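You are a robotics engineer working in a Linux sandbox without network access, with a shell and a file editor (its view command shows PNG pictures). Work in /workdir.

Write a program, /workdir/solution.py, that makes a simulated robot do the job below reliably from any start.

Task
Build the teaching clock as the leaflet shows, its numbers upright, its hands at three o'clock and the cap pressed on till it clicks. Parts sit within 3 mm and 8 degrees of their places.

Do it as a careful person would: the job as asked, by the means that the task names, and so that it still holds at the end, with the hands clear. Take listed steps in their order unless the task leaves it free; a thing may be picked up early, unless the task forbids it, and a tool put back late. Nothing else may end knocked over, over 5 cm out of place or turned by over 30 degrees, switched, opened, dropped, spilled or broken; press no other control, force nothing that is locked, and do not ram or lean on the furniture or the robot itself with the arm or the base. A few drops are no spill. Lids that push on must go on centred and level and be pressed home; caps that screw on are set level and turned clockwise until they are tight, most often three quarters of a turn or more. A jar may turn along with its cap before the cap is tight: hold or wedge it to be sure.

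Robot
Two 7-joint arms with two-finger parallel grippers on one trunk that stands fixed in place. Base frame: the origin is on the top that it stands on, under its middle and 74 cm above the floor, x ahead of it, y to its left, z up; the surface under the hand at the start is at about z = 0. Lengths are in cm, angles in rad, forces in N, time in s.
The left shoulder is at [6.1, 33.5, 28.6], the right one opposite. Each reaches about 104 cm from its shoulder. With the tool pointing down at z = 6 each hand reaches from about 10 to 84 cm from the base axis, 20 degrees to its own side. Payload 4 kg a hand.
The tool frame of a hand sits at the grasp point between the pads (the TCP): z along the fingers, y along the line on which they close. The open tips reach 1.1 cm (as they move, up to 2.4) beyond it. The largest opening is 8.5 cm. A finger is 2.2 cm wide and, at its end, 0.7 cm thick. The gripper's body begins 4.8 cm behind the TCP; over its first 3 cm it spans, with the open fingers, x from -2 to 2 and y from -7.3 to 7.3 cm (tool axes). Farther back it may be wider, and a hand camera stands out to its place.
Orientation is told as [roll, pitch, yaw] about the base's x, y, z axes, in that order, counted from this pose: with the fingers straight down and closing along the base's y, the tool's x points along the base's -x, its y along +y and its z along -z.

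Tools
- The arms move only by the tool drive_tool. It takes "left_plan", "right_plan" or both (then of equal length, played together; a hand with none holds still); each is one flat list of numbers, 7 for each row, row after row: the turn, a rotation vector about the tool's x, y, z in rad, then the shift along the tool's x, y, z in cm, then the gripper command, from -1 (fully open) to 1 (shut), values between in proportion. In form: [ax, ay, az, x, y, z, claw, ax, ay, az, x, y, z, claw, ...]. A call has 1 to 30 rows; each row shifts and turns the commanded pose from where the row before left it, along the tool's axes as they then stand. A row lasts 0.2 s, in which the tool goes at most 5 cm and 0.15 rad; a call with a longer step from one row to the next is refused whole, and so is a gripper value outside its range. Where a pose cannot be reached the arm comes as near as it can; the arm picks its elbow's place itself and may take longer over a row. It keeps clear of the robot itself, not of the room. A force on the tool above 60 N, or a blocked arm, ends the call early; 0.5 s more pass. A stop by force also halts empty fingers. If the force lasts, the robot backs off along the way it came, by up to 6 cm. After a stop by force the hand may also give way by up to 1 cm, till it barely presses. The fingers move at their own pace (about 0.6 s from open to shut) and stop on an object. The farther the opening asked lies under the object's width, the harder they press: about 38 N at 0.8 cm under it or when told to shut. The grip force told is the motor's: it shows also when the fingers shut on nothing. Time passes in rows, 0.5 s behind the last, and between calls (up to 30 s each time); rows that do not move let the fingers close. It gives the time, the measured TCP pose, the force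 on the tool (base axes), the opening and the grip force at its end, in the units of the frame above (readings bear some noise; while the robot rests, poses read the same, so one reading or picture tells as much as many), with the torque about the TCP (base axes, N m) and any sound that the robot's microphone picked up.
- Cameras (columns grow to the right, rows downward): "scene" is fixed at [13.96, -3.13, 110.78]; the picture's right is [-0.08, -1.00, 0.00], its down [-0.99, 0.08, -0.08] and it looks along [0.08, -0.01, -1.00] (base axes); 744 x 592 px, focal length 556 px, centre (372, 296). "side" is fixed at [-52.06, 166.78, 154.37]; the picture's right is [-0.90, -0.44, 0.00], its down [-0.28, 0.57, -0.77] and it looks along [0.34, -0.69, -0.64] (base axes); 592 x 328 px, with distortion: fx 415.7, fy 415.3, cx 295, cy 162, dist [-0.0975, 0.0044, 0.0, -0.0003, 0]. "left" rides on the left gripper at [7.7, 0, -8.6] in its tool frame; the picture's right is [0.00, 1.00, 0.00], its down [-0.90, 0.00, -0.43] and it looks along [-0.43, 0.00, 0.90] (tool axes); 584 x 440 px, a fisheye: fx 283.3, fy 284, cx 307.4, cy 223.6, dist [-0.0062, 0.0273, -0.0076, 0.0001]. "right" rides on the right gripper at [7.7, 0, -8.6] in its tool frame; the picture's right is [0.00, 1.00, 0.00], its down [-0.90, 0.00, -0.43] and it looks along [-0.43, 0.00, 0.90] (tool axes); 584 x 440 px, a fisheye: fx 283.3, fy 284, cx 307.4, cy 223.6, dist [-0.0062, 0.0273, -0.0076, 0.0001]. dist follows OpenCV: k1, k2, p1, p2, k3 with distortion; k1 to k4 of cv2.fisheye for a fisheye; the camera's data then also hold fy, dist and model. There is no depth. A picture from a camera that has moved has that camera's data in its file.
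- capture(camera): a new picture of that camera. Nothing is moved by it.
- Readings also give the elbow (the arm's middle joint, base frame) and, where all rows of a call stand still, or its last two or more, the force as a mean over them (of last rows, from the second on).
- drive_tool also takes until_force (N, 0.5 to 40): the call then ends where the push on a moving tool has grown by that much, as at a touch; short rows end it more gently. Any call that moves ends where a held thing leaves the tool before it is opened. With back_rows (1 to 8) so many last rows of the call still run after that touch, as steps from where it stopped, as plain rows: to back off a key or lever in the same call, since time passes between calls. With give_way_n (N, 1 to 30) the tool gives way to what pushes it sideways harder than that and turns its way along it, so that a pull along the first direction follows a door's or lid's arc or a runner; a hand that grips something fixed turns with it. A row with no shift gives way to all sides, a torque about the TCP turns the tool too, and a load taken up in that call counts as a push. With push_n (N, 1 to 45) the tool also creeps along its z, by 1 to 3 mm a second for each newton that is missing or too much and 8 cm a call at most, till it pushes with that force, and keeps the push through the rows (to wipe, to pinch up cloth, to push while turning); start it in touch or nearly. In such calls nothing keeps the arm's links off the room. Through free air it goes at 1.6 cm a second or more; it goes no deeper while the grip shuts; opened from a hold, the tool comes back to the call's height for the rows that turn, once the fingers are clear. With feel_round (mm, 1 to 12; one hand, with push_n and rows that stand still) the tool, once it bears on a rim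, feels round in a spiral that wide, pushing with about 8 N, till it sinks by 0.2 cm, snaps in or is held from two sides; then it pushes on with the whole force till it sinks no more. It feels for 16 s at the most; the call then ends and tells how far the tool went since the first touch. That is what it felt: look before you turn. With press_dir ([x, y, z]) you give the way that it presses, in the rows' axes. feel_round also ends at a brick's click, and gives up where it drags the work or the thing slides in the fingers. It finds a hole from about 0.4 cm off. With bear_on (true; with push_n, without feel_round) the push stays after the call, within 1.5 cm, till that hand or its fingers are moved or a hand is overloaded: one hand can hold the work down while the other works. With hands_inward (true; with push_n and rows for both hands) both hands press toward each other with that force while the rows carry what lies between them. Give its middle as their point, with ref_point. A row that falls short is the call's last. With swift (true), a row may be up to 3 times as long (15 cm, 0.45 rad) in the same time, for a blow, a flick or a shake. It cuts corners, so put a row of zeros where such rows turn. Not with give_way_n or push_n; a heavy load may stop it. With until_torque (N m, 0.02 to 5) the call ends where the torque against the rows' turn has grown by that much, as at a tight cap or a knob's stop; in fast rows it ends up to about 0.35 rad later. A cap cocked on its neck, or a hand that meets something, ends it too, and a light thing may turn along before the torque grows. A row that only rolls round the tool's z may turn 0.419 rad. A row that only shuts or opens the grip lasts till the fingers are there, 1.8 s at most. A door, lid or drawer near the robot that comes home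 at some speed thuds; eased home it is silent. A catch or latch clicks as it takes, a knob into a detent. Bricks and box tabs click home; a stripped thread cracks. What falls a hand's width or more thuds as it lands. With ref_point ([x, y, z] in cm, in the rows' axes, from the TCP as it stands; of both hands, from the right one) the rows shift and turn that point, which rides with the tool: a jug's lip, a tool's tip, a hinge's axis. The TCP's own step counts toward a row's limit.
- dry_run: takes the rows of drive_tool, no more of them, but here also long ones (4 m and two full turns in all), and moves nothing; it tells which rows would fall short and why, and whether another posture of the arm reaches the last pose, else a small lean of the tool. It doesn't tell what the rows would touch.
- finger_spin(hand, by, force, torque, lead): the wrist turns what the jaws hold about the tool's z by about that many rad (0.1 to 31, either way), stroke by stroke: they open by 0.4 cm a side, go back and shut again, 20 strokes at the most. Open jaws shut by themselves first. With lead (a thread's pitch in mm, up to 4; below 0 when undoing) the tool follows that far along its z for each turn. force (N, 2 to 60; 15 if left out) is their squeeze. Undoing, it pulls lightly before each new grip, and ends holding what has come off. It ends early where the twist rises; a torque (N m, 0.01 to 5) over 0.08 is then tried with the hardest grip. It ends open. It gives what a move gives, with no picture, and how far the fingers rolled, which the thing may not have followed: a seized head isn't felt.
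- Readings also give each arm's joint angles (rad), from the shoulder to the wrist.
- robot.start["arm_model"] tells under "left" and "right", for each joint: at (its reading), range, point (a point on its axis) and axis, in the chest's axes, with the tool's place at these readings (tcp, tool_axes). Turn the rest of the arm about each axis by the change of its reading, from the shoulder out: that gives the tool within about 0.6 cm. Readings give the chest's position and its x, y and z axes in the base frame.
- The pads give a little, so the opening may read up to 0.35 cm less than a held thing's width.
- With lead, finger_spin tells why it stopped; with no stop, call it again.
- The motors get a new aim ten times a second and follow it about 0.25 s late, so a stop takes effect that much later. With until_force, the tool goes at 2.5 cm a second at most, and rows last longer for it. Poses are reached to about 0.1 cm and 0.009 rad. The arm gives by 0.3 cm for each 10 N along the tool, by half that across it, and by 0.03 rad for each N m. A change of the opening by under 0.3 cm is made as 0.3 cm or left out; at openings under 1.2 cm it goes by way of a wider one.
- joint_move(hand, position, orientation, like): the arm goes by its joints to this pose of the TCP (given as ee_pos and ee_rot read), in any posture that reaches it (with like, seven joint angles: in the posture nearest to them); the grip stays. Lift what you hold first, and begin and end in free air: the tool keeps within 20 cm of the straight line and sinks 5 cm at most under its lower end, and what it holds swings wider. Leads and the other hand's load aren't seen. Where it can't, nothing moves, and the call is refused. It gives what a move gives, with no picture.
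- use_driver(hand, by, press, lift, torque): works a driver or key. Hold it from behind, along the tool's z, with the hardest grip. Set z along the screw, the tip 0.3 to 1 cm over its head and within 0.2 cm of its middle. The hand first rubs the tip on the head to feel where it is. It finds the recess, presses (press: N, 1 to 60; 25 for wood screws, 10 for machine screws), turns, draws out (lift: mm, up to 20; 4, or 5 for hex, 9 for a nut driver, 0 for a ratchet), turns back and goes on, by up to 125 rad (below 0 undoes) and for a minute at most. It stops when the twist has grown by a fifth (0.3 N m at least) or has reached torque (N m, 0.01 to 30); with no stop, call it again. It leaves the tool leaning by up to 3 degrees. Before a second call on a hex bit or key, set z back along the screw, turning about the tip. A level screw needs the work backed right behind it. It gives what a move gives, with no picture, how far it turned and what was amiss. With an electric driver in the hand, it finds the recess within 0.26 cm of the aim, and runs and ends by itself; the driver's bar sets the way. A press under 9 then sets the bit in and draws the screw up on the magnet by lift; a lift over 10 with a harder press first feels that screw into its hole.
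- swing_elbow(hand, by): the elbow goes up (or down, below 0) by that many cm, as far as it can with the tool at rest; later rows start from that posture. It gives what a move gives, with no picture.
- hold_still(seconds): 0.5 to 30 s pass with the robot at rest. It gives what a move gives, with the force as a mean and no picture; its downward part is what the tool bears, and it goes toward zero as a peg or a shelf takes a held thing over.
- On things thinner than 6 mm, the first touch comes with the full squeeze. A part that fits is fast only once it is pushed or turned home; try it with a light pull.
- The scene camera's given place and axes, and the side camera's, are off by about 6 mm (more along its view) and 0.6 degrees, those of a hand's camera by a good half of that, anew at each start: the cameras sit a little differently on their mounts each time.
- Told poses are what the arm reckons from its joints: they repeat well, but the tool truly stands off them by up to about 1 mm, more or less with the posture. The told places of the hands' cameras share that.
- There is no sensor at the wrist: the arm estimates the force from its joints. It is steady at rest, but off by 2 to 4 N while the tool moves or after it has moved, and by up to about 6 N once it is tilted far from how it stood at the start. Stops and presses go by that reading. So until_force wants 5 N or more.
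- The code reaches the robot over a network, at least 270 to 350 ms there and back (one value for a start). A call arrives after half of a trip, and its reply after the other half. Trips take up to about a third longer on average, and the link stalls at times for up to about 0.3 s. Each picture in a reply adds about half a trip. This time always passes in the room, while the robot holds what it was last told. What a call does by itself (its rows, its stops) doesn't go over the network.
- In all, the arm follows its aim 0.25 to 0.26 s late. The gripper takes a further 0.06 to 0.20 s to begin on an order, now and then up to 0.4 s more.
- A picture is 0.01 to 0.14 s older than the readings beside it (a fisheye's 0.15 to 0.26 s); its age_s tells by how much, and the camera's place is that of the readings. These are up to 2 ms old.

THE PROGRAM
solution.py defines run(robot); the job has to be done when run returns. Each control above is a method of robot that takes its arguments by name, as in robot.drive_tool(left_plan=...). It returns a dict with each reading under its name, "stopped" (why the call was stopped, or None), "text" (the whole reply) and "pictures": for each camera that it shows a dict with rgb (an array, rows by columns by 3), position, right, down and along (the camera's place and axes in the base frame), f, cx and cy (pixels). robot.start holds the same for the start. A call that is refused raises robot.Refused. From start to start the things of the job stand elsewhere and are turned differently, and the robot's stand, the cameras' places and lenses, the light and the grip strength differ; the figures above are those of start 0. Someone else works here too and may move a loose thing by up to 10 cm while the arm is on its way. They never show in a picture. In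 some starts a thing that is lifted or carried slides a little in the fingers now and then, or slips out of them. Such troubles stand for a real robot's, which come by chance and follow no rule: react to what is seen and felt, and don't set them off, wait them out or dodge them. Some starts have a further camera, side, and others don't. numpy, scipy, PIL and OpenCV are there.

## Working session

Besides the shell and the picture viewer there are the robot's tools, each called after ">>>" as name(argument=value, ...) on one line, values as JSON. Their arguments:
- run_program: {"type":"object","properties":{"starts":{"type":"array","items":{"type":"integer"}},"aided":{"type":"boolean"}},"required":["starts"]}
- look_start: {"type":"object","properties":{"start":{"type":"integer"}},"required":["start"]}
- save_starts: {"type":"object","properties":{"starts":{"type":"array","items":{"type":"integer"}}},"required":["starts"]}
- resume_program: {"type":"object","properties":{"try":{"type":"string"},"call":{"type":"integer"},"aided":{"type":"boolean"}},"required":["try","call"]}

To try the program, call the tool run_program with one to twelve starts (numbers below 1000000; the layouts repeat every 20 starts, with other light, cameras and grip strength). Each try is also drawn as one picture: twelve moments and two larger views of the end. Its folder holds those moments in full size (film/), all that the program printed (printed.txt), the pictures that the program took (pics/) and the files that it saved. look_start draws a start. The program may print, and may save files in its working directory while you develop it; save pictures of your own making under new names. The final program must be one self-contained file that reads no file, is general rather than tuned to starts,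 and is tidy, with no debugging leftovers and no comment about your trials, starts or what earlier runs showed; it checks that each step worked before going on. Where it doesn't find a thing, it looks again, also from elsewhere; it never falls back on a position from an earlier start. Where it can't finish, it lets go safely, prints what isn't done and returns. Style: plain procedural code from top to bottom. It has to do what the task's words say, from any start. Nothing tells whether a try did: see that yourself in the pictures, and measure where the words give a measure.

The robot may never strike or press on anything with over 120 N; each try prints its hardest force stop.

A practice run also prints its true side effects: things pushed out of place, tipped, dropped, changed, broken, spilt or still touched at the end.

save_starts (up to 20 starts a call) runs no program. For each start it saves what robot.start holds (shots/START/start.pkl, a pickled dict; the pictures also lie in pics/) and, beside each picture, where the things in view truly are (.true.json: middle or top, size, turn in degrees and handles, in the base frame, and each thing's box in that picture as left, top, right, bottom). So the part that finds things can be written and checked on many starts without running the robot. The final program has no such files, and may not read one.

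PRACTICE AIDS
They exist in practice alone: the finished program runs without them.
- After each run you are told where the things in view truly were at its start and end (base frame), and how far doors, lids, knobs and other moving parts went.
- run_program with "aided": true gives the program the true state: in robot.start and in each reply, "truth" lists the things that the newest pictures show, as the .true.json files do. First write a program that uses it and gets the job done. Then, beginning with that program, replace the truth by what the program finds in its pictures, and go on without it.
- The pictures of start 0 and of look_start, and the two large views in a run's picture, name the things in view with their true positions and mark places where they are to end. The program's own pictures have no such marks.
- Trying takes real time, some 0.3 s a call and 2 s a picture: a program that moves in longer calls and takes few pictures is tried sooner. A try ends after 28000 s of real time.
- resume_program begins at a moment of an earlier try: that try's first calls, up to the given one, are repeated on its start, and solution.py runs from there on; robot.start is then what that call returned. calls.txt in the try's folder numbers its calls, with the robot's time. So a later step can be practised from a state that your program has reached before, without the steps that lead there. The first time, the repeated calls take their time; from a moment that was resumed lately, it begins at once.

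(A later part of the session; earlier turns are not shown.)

```bash
cd /workdir; cat dev/s1_kit.py; cat dev/s3_arm.py
```

```text
"""Builds the teaching clock: twelve number blocks, hour hand, spacer ring, minute hand, cap.

Lengths are in cm, angles in rad, poses are 4 x 4 matrices in the base frame.
A part's frame lies in its underside: x to the right of its number (along a hand), z up.
The face's frame lies on the table under the pin: x toward three o'clock, y toward twelve.
"""
from collections import defaultdict

import cv2
import numpy as np
from numpy.linalg import inv, norm
from scipy.optimize import least_squares
from scipy.spatial import cKDTree
from scipy.spatial.transform import Rotation


class Trouble(Exception):
    """A step could not be done."""


# ---------------------------------------------------------------- geometry

def pose(at=(0, 0, 0), turn=(0, 0, 0)):
    T = np.eye(4)
    T[:3, :3] = Rotation.from_rotvec(turn).as_matrix()
    T[:3, 3] = at
    return T


def flat(x, y, z, yaw=0.0):
    return pose((x, y, z), (0, 0, yaw))


def carry(T, points):
    return points @ T[:3, :3].T + T[:3, 3]


def turn_of(T):
    return Rotation.from_matrix(T[:3, :3]).as_rotvec()


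def yaw_of(T):
    return np.arctan2(T[1, 0], T[0, 0])


def tilt_of(T):
    return np.arccos(np.clip(T[2, 2], -1, 1))


def raising(direction):
    """The shortest turn that makes a direction point up."""
    return pose(turn=unit(np.cross(direction, (0, 0, 1))) * np.arccos(np.clip(direction[2], -1, 1)))


def heading(T):
    """The yaw that T has once it is stood upright."""
    return yaw_of(raising(T[:3, 2]) @ T)


def wrap(angle):
    return (angle + np.pi) % (2 * np.pi) - np.pi


def unit(v):
    return v / (norm(v, axis=-1, keepdims=True) + 1e-9)


def lifted(points, z):
    return np.concatenate([points, np.broadcast_to(z, points.shape[:-1])[..., None]], -1)


def polygon(sides, a, b, first=0.0):
    t = np.radians(first) + 2 * np.pi * np.arange(sides) / sides
    return np.stack([a * np.cos(t), b * np.sin(t)], 1)


def along(loops, spacing):
    """Evenly spaced points on closed loops, with the normals to the right of their way."""
    points, normals = [np.zeros((0, 2))], [np.zeros((0, 2))]
    for loop in loops:
        edges = np.roll(loop, -1, 0) - loop
        ends = np.cumsum(norm(edges, axis=1))
        s = np.arange(spacing / 2, ends[-1], spacing)
        k = np.searchsorted(ends, s)
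        points.append(loop[k] + edges[k] - unit(edges[k]) * (ends[k] - s)[:, None])
        normals.append(unit(edges[k])[:, ::-1] * [1, -1])
    return np.vstack(points), np.vstack(normals)


# ---------------------------------------------------------------- the kit

FACE_RADIUS, FACE_TOP, DIAL_RADIUS, PIN_TOP = 14.0, 2.0, 7.8, 5.8
POCKET_RING, POCKET_FLOOR, TRAY_FLOOR, TRAY_RIM, BEVEL = 10.6, 1.0, 0.4, 1.7, 0.1

# Outlines of the printed figures in 0.1 mm, the ink on the left; a slash begins a hole.
FIGURES = {
    "0": "-2,72 -26,65 -39,50 -46,25 -47,-12 -44,-34 -31,-58 -15,-69 5,-71 26,-65 41,-47 48,-19 "
         "49,17 45,41 36,58 20,70 / 0,50 15,44 21,15 19,-30 14,-43 2,-48 -11,-44 -18,-24 -17,30 -11,44",
    "1": "-7,70 -42,48 -42,27 -8,47 -8,-48 -44,-48 -44,-69 52,-69 52,-48 20,-48 20,70",
    "2": "-32,64 -46,46 -47,33 -23,31 -12,46 1,49 13,43 16,29 8,14 -40,-30 -50,-49 -50,-69 47,-69 "
         "47,-46 -17,-46 -6,-31 15,-14 39,12 45,28 41,52 28,65 8,72 -12,72",
    "3": "-6,72 -21,69 -35,61 -47,36 -23,34 -14,48 0,52 15,47 20,35 17,21 8,14 -13,12 -13,-9 8,-11 "
         "22,-24 21,-39 13,-48 1,-50 -15,-47 -25,-32 -50,-35 -41,-56 -28,-66 -11,-71 13,-71 36,-62 "
         "48,-44 49,-27 43,-12 24,2 41,17 46,40 40,56 29,66 15,71",
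    "4": "5,70 -53,-20 -53,-41 10,-41 10,-69 36,-69 36,-41 55,-41 55,-20 36,-20 36,70 "
         "/ 10,38 10,-20 -29,-20",
    "5": "-41,70 -45,-8 -22,-8 -7,1 7,0 17,-9 21,-26 16,-41 2,-48 -12,-46 -24,-32 -50,-35 -46,-50 "
         "-36,-62 -19,-70 10,-71 35,-58 46,-42 49,-24 41,6 22,21 7,24 -19,17 -16,49 40,49 40,70",
    "6": "-4,72 -27,62 -39,44 -47,15 -48,-20 -42,-41 -29,-60 -13,-69 5,-71 26,-65 39,-54 46,-41 49,-17 "
         "41,6 25,19 3,21 -19,10 -16,35 -5,47 9,48 21,36 45,40 40,54 28,66 13,71 "
         "/ -2,0 11,-3 20,-17 19,-36 5,-48 -10,-44 -17,-28 -16,-10",
    "7": "-47,70 -47,48 19,48 -7,5 -22,-30 -28,-69 0,-69 7,-23 20,8 46,48 46,70",
    "8": "0,72 -19,69 -33,62 -43,49 -46,36 -42,19 -27,3 -46,-13 -49,-40 -35,-62 -10,-71 14,-70 34,-62 "
         "48,-39 45,-13 26,3 41,18 45,36 40,54 24,68 / -9,-7 6,-7 17,-15 19,-36 10,-49 -10,-49 "
         "-20,-38 -20,-19 / -8,52 7,52 16,41 15,23 5,14 -8,14 -17,24 -17,42",
    "9": "3,72 -18,69 -31,63 -43,50 -49,30 -45,4 -32,-14 -15,-21 0,-20 20,-10 14,-39 1,-48 -12,-46 "
         "-21,-34 -45,-38 -35,-60 -10,-71 9,-70 30,-57 42,-38 48,-12 47,18 39,48 22,67 "
         "/ -7,49 9,47 18,33 19,19 11,4 0,0 -12,3 -21,20 -18,38",
}


def printed(number, size):
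    text = str(number)
    return [(np.array([p.split(",") for p in loop.split()], float)
             + [110.5 * (i - (len(text) - 1) / 2), 1.5]) * [0.0102, 0.01] * size
            for i, figure in enumerate(text) for loop in FIGURES[figure].split("/")]


def pinches(outline, height, directions, cost=0.0):
    """Places for the fingers, for closing directions in degrees: the patch between the pads, its width, a cost."""
    found = []
    for angle in np.radians(np.add.outer(directions, (0, 180)).ravel()):
        closing, across = np.array([np.cos(angle), np.sin(angle)]), np.array([-np.sin(angle), np.cos(angle)])
        spread = outline @ closing
        touched = [outline[abs(spread - end) < 0.03] for end in (spread.min(), spread.max())]
        middle, half = np.mean([side.mean(0) for side in touched], 0), min(np.ptp(side @ across) for side in touched) / 2
        patch = np.array([(*(middle + way * half * across), z) for way in (-1, 1) for z in (0, height)])
        found.append(dict(closing=np.r_[closing, 0], patch=patch, width=np.ptp(spread), cost=cost))
    return found


def block(number, outline, turns, grips, hue, saturation, size=1.0, ink=1, spare=()):
    """turns: the outline's symmetry; grips, spare: good and poor closing directions; ink: white 1, black -1."""
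    outline, hour = np.array(outline, float), number * np.pi / 6
    return dict(name=f"block {number}", kind="block", outline=outline, height=2.4, shoulder=BEVEL, turns=turns,
                hue=hue, saturation=saturation, ink=ink, marks=printed(number, size), bore=[],
                pinches=pinches(outline, 2.4, grips) + pinches(outline, 2.4, spare, 1.0), grip_height=0.95,
                mouth=FACE_TOP, seat=flat(POCKET_RING * np.sin(hour), POCKET_RING * np.cos(hour), POCKET_FLOOR))


def pin_part(name, kind, outline, height, seat, hue, saturation):
    bore, places = [polygon(24, 0.47, 0.47)], pinches(outline, height, range(0, 180, 15) if kind == "round" else [90])
    for x, half, cost in ((3.7, 0.66, 1.5), (6.0, 0.62, 2.0), (-3.0, 0.86, 2.5)):  # a hand's blade and tail
        if kind == "hand" and x < outline[:, 0].max() - 2:
            places += pinches(np.array([(x, -half), (x, half)]), height, [90], cost)
    return dict(name=name, kind=kind, outline=outline, height=height, shoulder=BEVEL, turns=1,
                hue=hue, saturation=saturation, ink=0, marks=bore, bore=bore,
                pinches=places, grip_height=0.12, mouth=PIN_TOP, seat=seat)


def hand_outline(length):
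    side = np.vstack([[(length - 1.2, 0.6)], polygon(36, 1.8, 1.8, 5)[2:16], [(-3.1, 0.87)]])
    return np.vstack([[(length, 0)], side, side[::-1] * [1, -1]])


BLOCKS = [
    block(1, [(-1.45, -1.45), (1.45, -1.45), (1.45, 1.45), (-1.45, 1.45)], 4, (0, 90), 3, 0.4),
    block(2, polygon(14, 1.98, 1.31), 2, (90,), 120, 0.36, spare=(0,)),
    block(3, polygon(3, 2.3, 2.3, 90), 3, (30, 90, 150), 49, 0.5, size=0.8, ink=-1),
    block(4, polygon(4, 1.675, 2.115), 2, (38.3, 141.7), 277, 0.18, size=0.85),
    block(5, polygon(5, 1.98, 1.98, 90), 5, (18, 54, 90, 126, 162), 26, 0.5),
    block(6, [(-2, -1.3), (2, -1.3), (1.1, 1.3), (-1.1, 1.3)], 1, (90,), 218, 0.25, spare=(0,)),
    block(7, [(-1.1, -1.85), (1.1, -1.85), (1.1, 1.85), (-1.1, 1.85)], 2, (0, 90), 330, 0.1, ink=-1),
    block(8, polygon(8, 1.855, 1.855, 22.5), 8, (0, 45, 90, 135), 185, 0.35),
    block(9, polygon(16, 2.1, 2.7)[:9] - [0, 1.2], 1, (90,), 3, 0.35, spare=(0,)),
    block(10, [(-2.1, -1.2), (1.1, -1.2), (2.1, 1.2), (-1.1, 1.2)], 2, (90, 157.4), 122, 0.36, size=0.85),
    block(11, polygon(6, 1.98, 1.98), 6, (30, 90, 150), 26, 0.5, size=0.85),
    block(12, polygon(16, 1.74, 1.74), 16, np.arange(11.25, 180, 22.5), 218, 0.25, size=0.85),
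]
HOUR = pin_part("hour hand", "hand", hand_outline(5.8), 1.0, flat(0, 0, FACE_TOP), 3, 0.35)
RING = pin_part("spacer ring", "round", polygon(36, 1.6, 1.6), 0.8, flat(0, 0, FACE_TOP + 1.0), None, 0)
MINUTE = pin_part("minute hand", "hand", hand_outline(8.4), 1.0, flat(0, 0, FACE_TOP + 1.8, np.pi / 2), 218, 0.25)
CAP = pin_part("cap", "round", polygon(36, 1.3, 1.3), 1.6, flat(0, 0, FACE_TOP + 2.8), 49, 0.5)
CAP.update(marks=[], shoulder=0.45, grip_height=0.35)
KIT = BLOCKS + [HOUR, RING, MINUTE, CAP]  # in the leaflet's order


def hull(part, T):
    """Points on the edges and the top of a part."""
    rim, top = along([part["outline"]], 0.4)[0], part["height"]
    rim = np.vstack([rim, part["outline"]])
    return carry(T, np.vstack([lifted(rim, 0.0), lifted(rim, top / 2), lifted(rim, top), lifted(rim[::2] / 2, top)]))


def underside(part, T):
    """The height of the part's lowest point."""
    return min(carry(T, lifted(part["outline"], z))[:, 2].min() for z in (0.0, part["height"]))


# ---------------------------------------------------------------- the arms

FULL_GAP, PAD_HALF_WIDTH, TRAVEL_HEIGHT = 8.5, 1.1, 14.0
STEEPEST = 0.73  # the sine of the steepest slope of the line on which the fingers close
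CAMERA = np.array([7.7, 0.0, -8.6])
DOWN = pose(turn=(0, np.pi, 0))
SWIVELS = np.radians([40, 30, 50, 20, 60, 10])


def tool_pose(at, yaw, pitch):
    """Fingers down, then leaning by pitch about their closing line, the wrist away from the camera."""
    return flat(*at, yaw) @ pose(turn=(0, pitch, 0)) @ DOWN


def raised(T, by):
    return flat(0, 0, by) @ T


def between(start, goal, share):
    T = start @ pose(turn=turn_of(inv(start) @ goal) * share)
    T[:3, 3] += (goal[:3, 3] - start[:3, 3]) * share
    return T


def tip_reach(gap):
    """How far the finger tips stand beyond the TCP; they swing on an arc."""
    return np.sqrt(5.715 ** 2 - (gap / 2 - 0.49) ** 2) - 3.2


def gripper_boxes(gap):
    """Low and high corners of boxes around pads, linkage, body and camera, in the tool frame."""
    half, tip = gap / 2, tip_reach(gap)
    finger = np.array([[(-1.1, half, tip - 1.9), (1.1, half + 0.8, tip)],
                       [(-1.1, half, tip - 3.9), (1.1, half + 1.2, tip - 1.9)],
                       [(-2.0, min(half, 1.2), -7.8), (2.0, half + 3.1, tip - 3.9)]])
    rest = [[(-3.2, -4.3, -9), (3.2, 4.3, -5.5)], [(-4.6, -4.6, -32), (4.6, 4.6, -9)], [(4, -2.5, -12), (10, 2.5, -7)]]
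    return np.vstack([finger, np.sort(finger * [1, -1, 1], 1), rest])


def clearance(T, gap, spheres):
    """The least distance from the gripper at pose T to spheres (x, y, z, radius)."""
    boxes = gripper_boxes(gap)
    local = carry(inv(T), spheres[:, :3])[:, None]
    outside = np.maximum(np.maximum(boxes[:, 0] - local, local - boxes[:, 1]), 0)
    return (norm(outside, axis=2).min(1) - spheres[:, 3]).min(initial=np.inf)


def make_arm(start, name):
    """Reads an arm's build from its model by turning every joint back to zero."""
    told, chest = start["arm_model"][name], np.array(start["chest axes"]).T
    points = np.array(told["point"] + [told["tcp"]]) @ chest.T + start["chest position"]
    axes, tool = np.array(told["axis"]) @ chest.T, chest @ np.array(told["tool_axes"]).T
    for j, angle in enumerate(told["at"]):
        back = Rotation.from_rotvec(-angle * unit(axes[j])).as_matrix()
        points[j + 1:] = (points[j + 1:] - points[j]) @ back.T + points[j]
        axes[j + 1:] = axes[j + 1:] @ back.T
        tool = back @ tool
    return dict(name=name, side=np.sign(points[0, 1]), shoulder=np.r_[points[0, :2], points[1, 2]],
                lengths=np.diff(points[[1, 3, 5, 7], 2]), tool=tool, limits=np.array(told["range"]),
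                signs=np.where(abs(axes[:, 2]) > 0.5, np.sign(axes[:, 2]), 1),
                aim=None, gap=FULL_GAP, mount=np.eye(4), gains=1.0, parked=False)


def zyz_angles(R):
    return np.stack([np.arctan2(R[:, 1, 2], R[:, 0, 2]), np.arccos(np.clip(R[:, 2, 2], -1, 1)),
                     np.arctan2(R[:, 2, 1], -R[:, 2, 0])], 1)


def postures(arm, T):
    """Joint angles for a tool pose, one row for each outward swivel of the elbow."""
    upper, fore, hand = arm["lengths"]
    span = T[:3, 3] - hand * T[:3, 2] - arm["shoulder"]
    length, ahead = norm(span), unit(span)
    up = unit(np.array([0, 0, 1]) - ahead * ahead[2])
    out = np.outer(np.cos(SWIVELS), up) + np.outer(np.sin(SWIVELS), np.cross(up, ahead)) * arm["side"]
    cosine = np.clip((upper ** 2 + length ** 2 - fore ** 2) / (2 * upper * length), -0.9999, 0.9999)
    u = cosine * ahead + np.sqrt(1 - cosine ** 2) * out
    f = unit(span - upper * u)
    hinge = unit(np.cross(u, f))
    wrist = np.stack([np.cross(hinge, f), hinge, f], 1) @ T[:3, :3] @ arm["tool"].T
    return arm["signs"] * np.column_stack([zyz_angles(np.stack([np.cross(hinge, u), hinge, u], 2)),
                                           np.arccos((u * f).sum(1)), zyz_angles(wrist)])


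def best_posture(arm, path):
    """The swivel that takes the arm along these poses best, and its leeway to the joint limits."""
    joints = np.array([postures(arm, T) for T in path])
    room = np.minimum(joints - arm["limits"][:, 0], arm["limits"][:, 1] - joints) * [1, 1, 1, 4, 1, 2, 1]
    leeway = np.minimum(room.min((0, 2)), 0.35)
    leeway[abs(np.diff(joints, axis=0)).max((0, 2), initial=0) > 2.5] = -1
    swivel = np.argmax(leeway - 0.02 * np.arange(len(SWIVELS)))
    return swivel, leeway[swivel]


def limbs(arm, joints):
    """The tool's pose at these joint angles, and points along the forearm."""
    angles = joints * arm["signs"]
    upper = Rotation.from_euler("ZYZ", angles[:3]).as_matrix()
    fore = upper @ Rotation.from_rotvec((0, angles[3], 0)).as_matrix()
    hand = fore @ Rotation.from_euler("ZYZ", angles[4:]).as_matrix()
    elbow, wrist, tip = arm["shoulder"] + np.cumsum(arm["lengths"][:, None] * np.array([upper, fore, hand])[:, :, 2], 0)
    return pose(tip, Rotation.from_matrix(hand @ arm["tool"]).as_rotvec()), np.linspace(elbow, wrist, 8)


def reading(job, arm, key):
    return np.array(job["reply"][f"{arm['name']}_{key}"], float)


def twist(job, arm, T, swivel):
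    """How far the last joint has to roll to get to this pose."""
    return abs(postures(arm, T)[swivel, 6] - reading(job, arm, "joint angles")[6])


def tcp(job, arm):
    turn = Rotation.from_euler("xyz", reading(job, arm, "ee_rot")).as_rotvec()
    return pose(reading(job, arm, "ee_pos"), turn) @ DOWN


def aim_of(job, arm):
    """The commanded pose, from which the next rows count."""
< truncated lines 320-382 >
... behind, margins = backdrop(job), [0]
    for joints in np.linspace(stops[:-1], stops[1:], 12)[2:-1].reshape(-1, 7):
        T, forearm = limbs(arm, joints)
        margins += [T[2, 3] - 9, clearance(T, arm["gap"], behind) + 1,
                    norm(forearm[:, None] - behind[:, :3], axis=2).min(initial=np.inf) - 6.5]
    return -min(margins)


def swing(job, arm, T, joints):
    """Goes to a pose by the joints, and backs off if something is in the way. Tells whether it got there."""
    start = tcp(job, arm)
    try:
        job["reply"] = job["robot"].joint_move(
            hand=arm["name"], position=T[:3, 3].tolist(), like=joints.tolist(),
            orientation=Rotation.from_matrix((T @ DOWN)[:3, :3]).as_euler("xyz").tolist())
    except job["robot"].Refused:
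        return False
    if arrived(job, arm, T):
        return True
    if job["reply"]["stopped"]:
        drive(job, arm, [pose(5 * unit(start[:3, 3] - tcp(job, arm)[:3, 3])) @ raised(tcp(job, arm), 3)])
    return False


def travel(job, arm, goal, swivel):
    """Goes up, across (round a corner if need be) and down to a pose in free air. Tells whether it got there."""
    rise(job, arm, TRAVEL_HEIGHT)
    above = raised(goal, max(TRAVEL_HEIGHT - goal[2, 3], 0))
    now, end = reading(job, arm, "joint angles"), np.clip(postures(arm, above)[swivel], *arm["limits"].T)
    if swing_risk(job, arm, now, end) > 0:
        halfway = between(tcp(job, arm), above, 0.5)
        corners = np.vstack([postures(arm, pose((back, 0, 3)) @ halfway) for back in (0, -8)])
        corner = min(np.clip(corners, *arm["limits"].T), key=lambda corner: swing_risk(job, arm, now, corner, end))
        if swing_risk(job, arm, now, corner, end) > 0.9 or not swing(job, arm, limbs(arm, corner)[0], corner):
            return False
    settled = above[2, 3] == goal[2, 3] and abs(reading(job, arm, "finger_gap") - arm["gap"]) < 0.3
    return swing(job, arm, above, end) and (settled or drive(job, arm, [goal]))


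def draw_in(job, arm):
    """Brings a hand straight back from where it starts, which is too near the leaflet for a swing."""
    x, _, z = tcp(job, arm)[:3, 3]
    drive(job, arm, [pose((min(30 - x, 0), 0, max(33 - z, 0))) @ tcp(job, arm)])


def park(job, arm):
    if not arm["parked"]:
        spot = tool_pose((30, 50 * arm["side"], 20), 0.7 * arm["side"], 0.3)
        arm["parked"] = travel(job, arm, spot, 0)


def take_turn(job, arm):
    """Gets the other arm out of the way."""
    for other in job["arms"]:
        if other is not arm:
            park(job, other)


def look(job, arm):
    """A view from a hand's camera, in which the gripper is marked as hiding what is behind it."""
    picture = job["robot"].capture(camera=arm["name"])["pictures"][arm["name"]]
    view = make_view(picture, arm["mount"], arm["gains"])
    edges = np.array([c for c in np.ndindex(5, 5, 5) if sum(i % 4 > 0 for i in c) < 2]) / 4
    covered = np.zeros((7, *view["free"].shape), np.uint8)
    for canvas, (low, high) in zip(covered, gripper_boxes(reading(job, arm, "finger_gap"))):
        pixels = project(view, carry(tcp(job, arm), low - 0.03 + edges * (high - low + 0.06)))
        cv2.fillConvexPoly(canvas, cv2.convexHull(np.round(pixels).astype(np.int32)), 1)
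    dark = cv2.dilate(np.uint8((view["image"].max(2) < 0.3) & (np.ptp(view["image"], axis=2) < 0.08)), None, iterations=2)
    rows, columns = np.indices(dark.shape)
    beyond_lens = np.hypot(columns - view["centre"][0], rows - view["centre"][1]) > 1.05 * view["focal"][0]
    view["free"][covered[[0, 1, 3, 4]].any(0) | covered.any(0) & (dark > 0) | beyond_lens] = 0
    return view


# ---------------------------------------------------------------- choosing a grip

def spheres_at(points, radius):
    points = np.reshape(points, (-1, 3))
    return np.column_stack([points, np.full(len(points), radius)])


def backdrop(job):
    """The leaflet and the wall behind it, which stand behind the face's first place, as spheres with a margin."""
    leaflet = [(x, 16 + 0.566 * z, z) for x in np.arange(-22, 22.1, 1.1) for z in np.r_[0:8, 8:28:2]]
    wall = [(x, 33, z) for x in range(-90, 91, 4) for z in range(0, 48, 4)]
    return spheres_at(carry(job["backdrop"], np.array(leaflet + wall)) if "backdrop" in job else [], 2.0)


def surroundings(job, arm):
    """The robot's posts, the parked arm and the backdrop, as spheres with a margin."""
    posts = [(*other["shoulder"][:2], z) for other in job["arms"] for z in range(0, 34, 3)]
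    mast = [(-2, 0, z) for z in range(0, 45, 3)]
    parked = np.linspace((30, -50 * arm["side"], 22), (37, -56 * arm["side"], 48), 6)
    return np.vstack([spheres_at(posts, 7.0), spheres_at(mast, 6.0), spheres_at(parked, 11.0), backdrop(job)])


def other_parts(job, part):
    return [(other, job["poses"][other["name"]]) for other in KIT if other is not part and other["name"] in job["poses"]]


def things_around(job, part):
    """Points on the pin and on all parts but this one."""
    pin = carry(job["face"], np.array([(x, y, z) for x, y in polygon(6, 0.4, 0.4) for z in (3, 4, 5, PIN_TOP)]))
    return spheres_at(np.vstack([pin] + [hull(other, T) for other, T in other_parts(job, part)]), 0.0)


def headroom(job, T, gap):
    """How far the gripper at pose T stays above the face and the table."""
    boxes = gripper_boxes(gap)
    corners = carry(T, np.vstack([np.where(ends, boxes[:, 1], boxes[:, 0]) for ends in np.ndindex(2, 2, 2)]))
    over_face = norm(corners[:, :2] - job["face"][:2, 3], axis=1) < FACE_RADIUS + 0.2
    return (corners[:, 2] - FACE_TOP * over_face).min()


def on_pin(job, part, T):
    return part["kind"] != "block" and norm(T[:2, 3] - job["face"][:2, 3]) < 0.5 and tilt_of(T) < 0.1


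def route(job, part, start, goal):
    """The part's poses on its way: just high enough to clear what lies between, or round the pin."""
    poses = [between(start, goal, share) for share in np.linspace(0, 1, 5)]
    if on_pin(job, part, start) and on_pin(job, part, goal):
        return poses
    things, line = things_around(job, part), np.linspace(start[:2, 3], goal[:2, 3], 40)
    near = norm(things[:, None, :2] - line, axis=2).min(1) < norm(part["outline"], axis=1).max() + 1.5
    height = max(things[near, 2].max(initial=0), underside(part, start) + 1.5, goal[2, 3], FACE_TOP + 0.7) + 0.8
    return [raised(T, height - underside(part, T)) for T in poses]


def grips_on(job, part):
    """The ways to hold an upright part: the tool's pose in the part's frame, and by how much it may stop short."""
    grips = []
    for arm in job["arms"]:
        for index, pinch in enumerate(part["pinches"]):
            (x, y, _), middle = pinch["closing"], pinch["patch"].mean(0)[:2]
            for pitch in np.round(np.arange(-0.45, 1.21, 0.15), 2):
                offset, side = 0.7 * np.sin(pitch), (part["name"], arm["name"], index)
                height = part["grip_height"] + (PAD_HALF_WIDTH - abs(offset)) * abs(np.sin(pitch))
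                tips = tool_pose((*middle, height), np.arctan2(-x, y), pitch)
                dislike = 3 * abs(pitch - (0.3 if part["kind"] == "block" else 0.15)) + (pitch < -0.1) + pinch["cost"]
                grips.append(dict(arm=arm, grip=tips @ pose((offset, 0, -tip_reach(pinch["width"]))), width=pinch["width"],
                                  spare=0.15 + 0.2 * part["height"], dislike=dislike, side=side, way=(*side, pitch)))
    return grips


def grips_on_fallen(job, part, T):
    """The ways to hold a part that lies any way up or in a tight place: by its sides, ends or corners."""
    outline, height = part["outline"], part["height"]
    ends = [dict(closing=np.array([0, 0, way]), patch=lifted(outline, height / 2), width=height, cost=0.3)
            for way in (1, -1)]
    chords = [outline[i] - outline[j] for i in range(len(outline)) for j in range(i) if len(outline) < 6]
    spans = [np.degrees(np.arctan2(y, x)) for x, y in chords if np.ptp(outline @ (x, y)) < x * x + y * y + 0.01]
    by_a_tray, grips = norm(T[:2, 3] - job["face"][:2, 3]) > FACE_RADIUS, []
    for index, pinch in enumerate(part["pinches"] + ends + pinches(outline, height, spans, 1.5)):
        closing, patch = T[:3, :3] @ pinch["closing"], carry(T, pinch["patch"])
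        down, centred = unit(closing * closing[2] - (0, 0, 1)), pose(patch.mean(0))
        centred[:3, :3] = np.column_stack([np.cross(closing, down), closing, down])
        for pitch in (-0.5, -0.25, 0, 0.25, 0.5, 0.8) if abs(closing[2]) < STEEPEST else ():
            leaning = centred @ pose(turn=(0, pitch, 0))
            for depth in (0.6, 0.2, -0.2, -0.6):
                overlap = depth - carry(inv(leaning), patch)[:, 2].min()
                tips = leaning @ pose((0.5 * T[:3, 2] @ leaning[:3, 0], 0, depth))
                below_rim = by_a_tray and tips[2, 3] - PAD_HALF_WIDTH * abs(tips[2, 0]) < TRAY_RIM
                for arm in job["arms"] if overlap > 0.55 else ():
                    side = (part["name"], arm["name"], index)
                    grips.append(dict(arm=arm, grip=inv(T) @ tips @ pose((0, 0, -tip_reach(pinch["width"]))),
                                      width=pinch["width"], spare=min(overlap - 0.35, 0.35), side=side,
                                      dislike=pinch["cost"] + 2 * max(1.1 - overlap, 0) + below_rim, way=(*side, pitch, depth)))
    return grips


def plan_moves(job, part, start, goal, grips):
    """Those grips that take a part from start to goal, as plans, the best first."""
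    path = [start, *route(job, part, start, goal), goal]
    things = things_around(job, part)
    near = [things[(norm(things[:, :2] - T[:2, 3], axis=1) < 18) & (things[:, 2] > underside(part, T) + 0.05)] for T in path]
    rooms = {arm["name"]: surroundings(job, arm) for arm in job["arms"]}
    plans = []
    for grip in grips:
        arm, width, tools = grip["arm"], grip["width"], [T @ grip["grip"] for T in path]
        slope, lean = abs(tools[0][2, 1]), np.pi - tilt_of(tools[0])
        if job["failures"][grip["way"]] or slope > STEEPEST or lean > 1.25:
            continue
        swivel, leeway = best_posture(arm, tools)
        if leeway < 0.08:
            continue
        low = min(headroom(job, T, width + 0.5) for T in tools)
        bumps = sum(clearance(tools[0], width + 1.0, spheres_at(bump, 0.4)) < 0 for bump in job["bumps"])
        if low < 0.15 - grip["spare"] or bumps >= 2:
            continue
        free = min(clearance(T, width, points) for T, points in zip(tools, near))
        room = min(clearance(T, width + 1.0, rooms[arm["name"]]) for T in tools) if free > 0.28 else -2
        if room < -0.8:
            continue
        setbacks = job["failures"][grip["side"]] + 1.5 * bumps
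        repeats = job["used"].count(grip["side"][::2])
        cost = (grip["dislike"] + setbacks + 1.5 * repeats + 4 * slope + lean - 2 * min(low, 0) - 4 * min(room - 0.3, 0) - 3 * leeway
                - 2 * min(free, 1.0) + 0.08 * twist(job, arm, tools[0], swivel) + 0.03 * norm(start[:3, 3] - arm["shoulder"]))
        tight = setbacks > 0.95 or room < 0 or headroom(job, tools[0], width + 1.4) < low - 0.5
        plans.append(dict(grip, start=start, goal=goal, swivel=swivel, cost=cost,
                          opening=width + np.clip(2 * free - 0.6, 0.5, 0.6 if tight else 1.4)))
    return sorted(plans, key=lambda plan: plan["cost"])


def seat_for(job, part, start):
    """The part's pose in the clock; a round part keeps the turn that it has."""
    seat = job["face"] @ part["seat"]
    return flat(*seat[:3, 3], heading(start)) if part["kind"] == "round" else seat


def rest_poses(job, part, start, tipped):
    """Free places on the dial for a part that is tipped like this, first those that suit its next move."""
    seats = [hull(hand, job["face"] @ hand["seat"]) for hand in (HOUR, MINUTE) if hand["seat"][2, 3] < part["seat"][2, 3]]
    taken = cKDTree(np.vstack([things_around(job, part)[:, :3], *seats])[:, :2])
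    spots = carry(job["face"], lifted(polygon(8, 5, 5), FACE_TOP))
    if tilt_of(tipped) < 0.8:
        liked = yaw_of(seat_for(job, part, start)) - heading(tipped)
    else:  # its top toward the robot
        liked = np.pi - np.arctan2(tipped[1, 2], tipped[0, 2])
    for turn in np.radians([0, 45, -45, 90, -90, 135, -135, 180]):
        turned = flat(0, 0, 0, liked + turn) @ tipped
        points = hull(part, turned)
        foot = np.r_[(points.min(0) + points.max(0))[:2] / 2, points[:, 2].min()]
        for spot in sorted(spots, key=lambda spot: norm(spot - start[:3, 3])):
            T, covered = pose(spot - foot) @ turned, (points + spot - foot)[:, :2]
            if (norm(covered - job["face"][:2, 3], axis=1).max() < DIAL_RADIUS + 0.6 and taken.query(covered)[0].min() > 0.8
                    and norm(T[:3, 3] - start[:3, 3]) + 5 * norm(turn_of(inv(start) @ T)) > 3):
                yield T


def ways_to_tip(job, start, grip):
    """How a grip can put a part down, with costs: upright or tilted so that it falls upright, on its side, or as it is."""
    tilts = [(0, 0), (0.3, 0.5), (0.55, 1.0)] + [(np.pi / 2, 0.5), (1.9, 1.0)] * bool(tilt_of(start) > 2.1)
    toward_hand = unit((0.05 * grip[:3, 0] - grip[:3, 2]) * [1, 1, 0])
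    ways = [(raising(toward_hand * np.sin(tilt) + (0, 0, np.cos(tilt))), cost) for tilt, cost in tilts]
    on_dial = norm(start[:2, 3] - job["face"][:2, 3]) < DIAL_RADIUS
    return ways[:1] if tilt_of(start) < 0.1 else ways + [(pose(-start[:3, 3]) @ start, 4 if on_dial else 3)]


def plan_rest(job, part):
    """A plan that puts the part down on the dial, more upright than it is if that can be done; or None."""
    start, options, plans = job["poses"][part["name"]], [], []
    grips = grips_on_fallen(job, part, start) + (grips_on(job, part) if tilt_of(start) < 0.8 else [])
    for grip in plan_moves(job, part, start, start, grips):
        for tipped, cost in ways_to_tip(job, start, grip["grip"]):
            tool = pose((*job["face"][:2, 3], FACE_TOP - underside(part, tipped))) @ tipped @ grip["grip"]
            lean, gap = np.pi - tilt_of(tool), max(0.15 - headroom(job, tool, grip["width"] + 0.8), 0)
            finger_below = abs(tool[2, 1])
            if lean < 1.2 and gap < 0.6 - 0.4 * finger_below:
                options.append((grip["cost"], cost + lean + 2 * gap + (2 + 4 * gap) * finger_below, gap, grip, tipped))
    options.sort(key=lambda option: option[0] + option[1])
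    for _, cost, gap, grip, tipped in options[:8] + options[8::len(options) // 40 + 1]:
        for rest in rest_poses(job, part, start, tipped):
            if best_posture(grip["arm"], [start @ grip["grip"], rest @ grip["grip"]])[1] > 0.08:
                found = plan_moves(job, part, start, raised(rest, gap), [grip])
                if found:
                    plans.append(dict(found[0], cost=found[0]["cost"] + cost))
                    break
        if len(plans) == 5:
            break
    return min(plans, key=lambda plan: plan["cost"], default=None)
```

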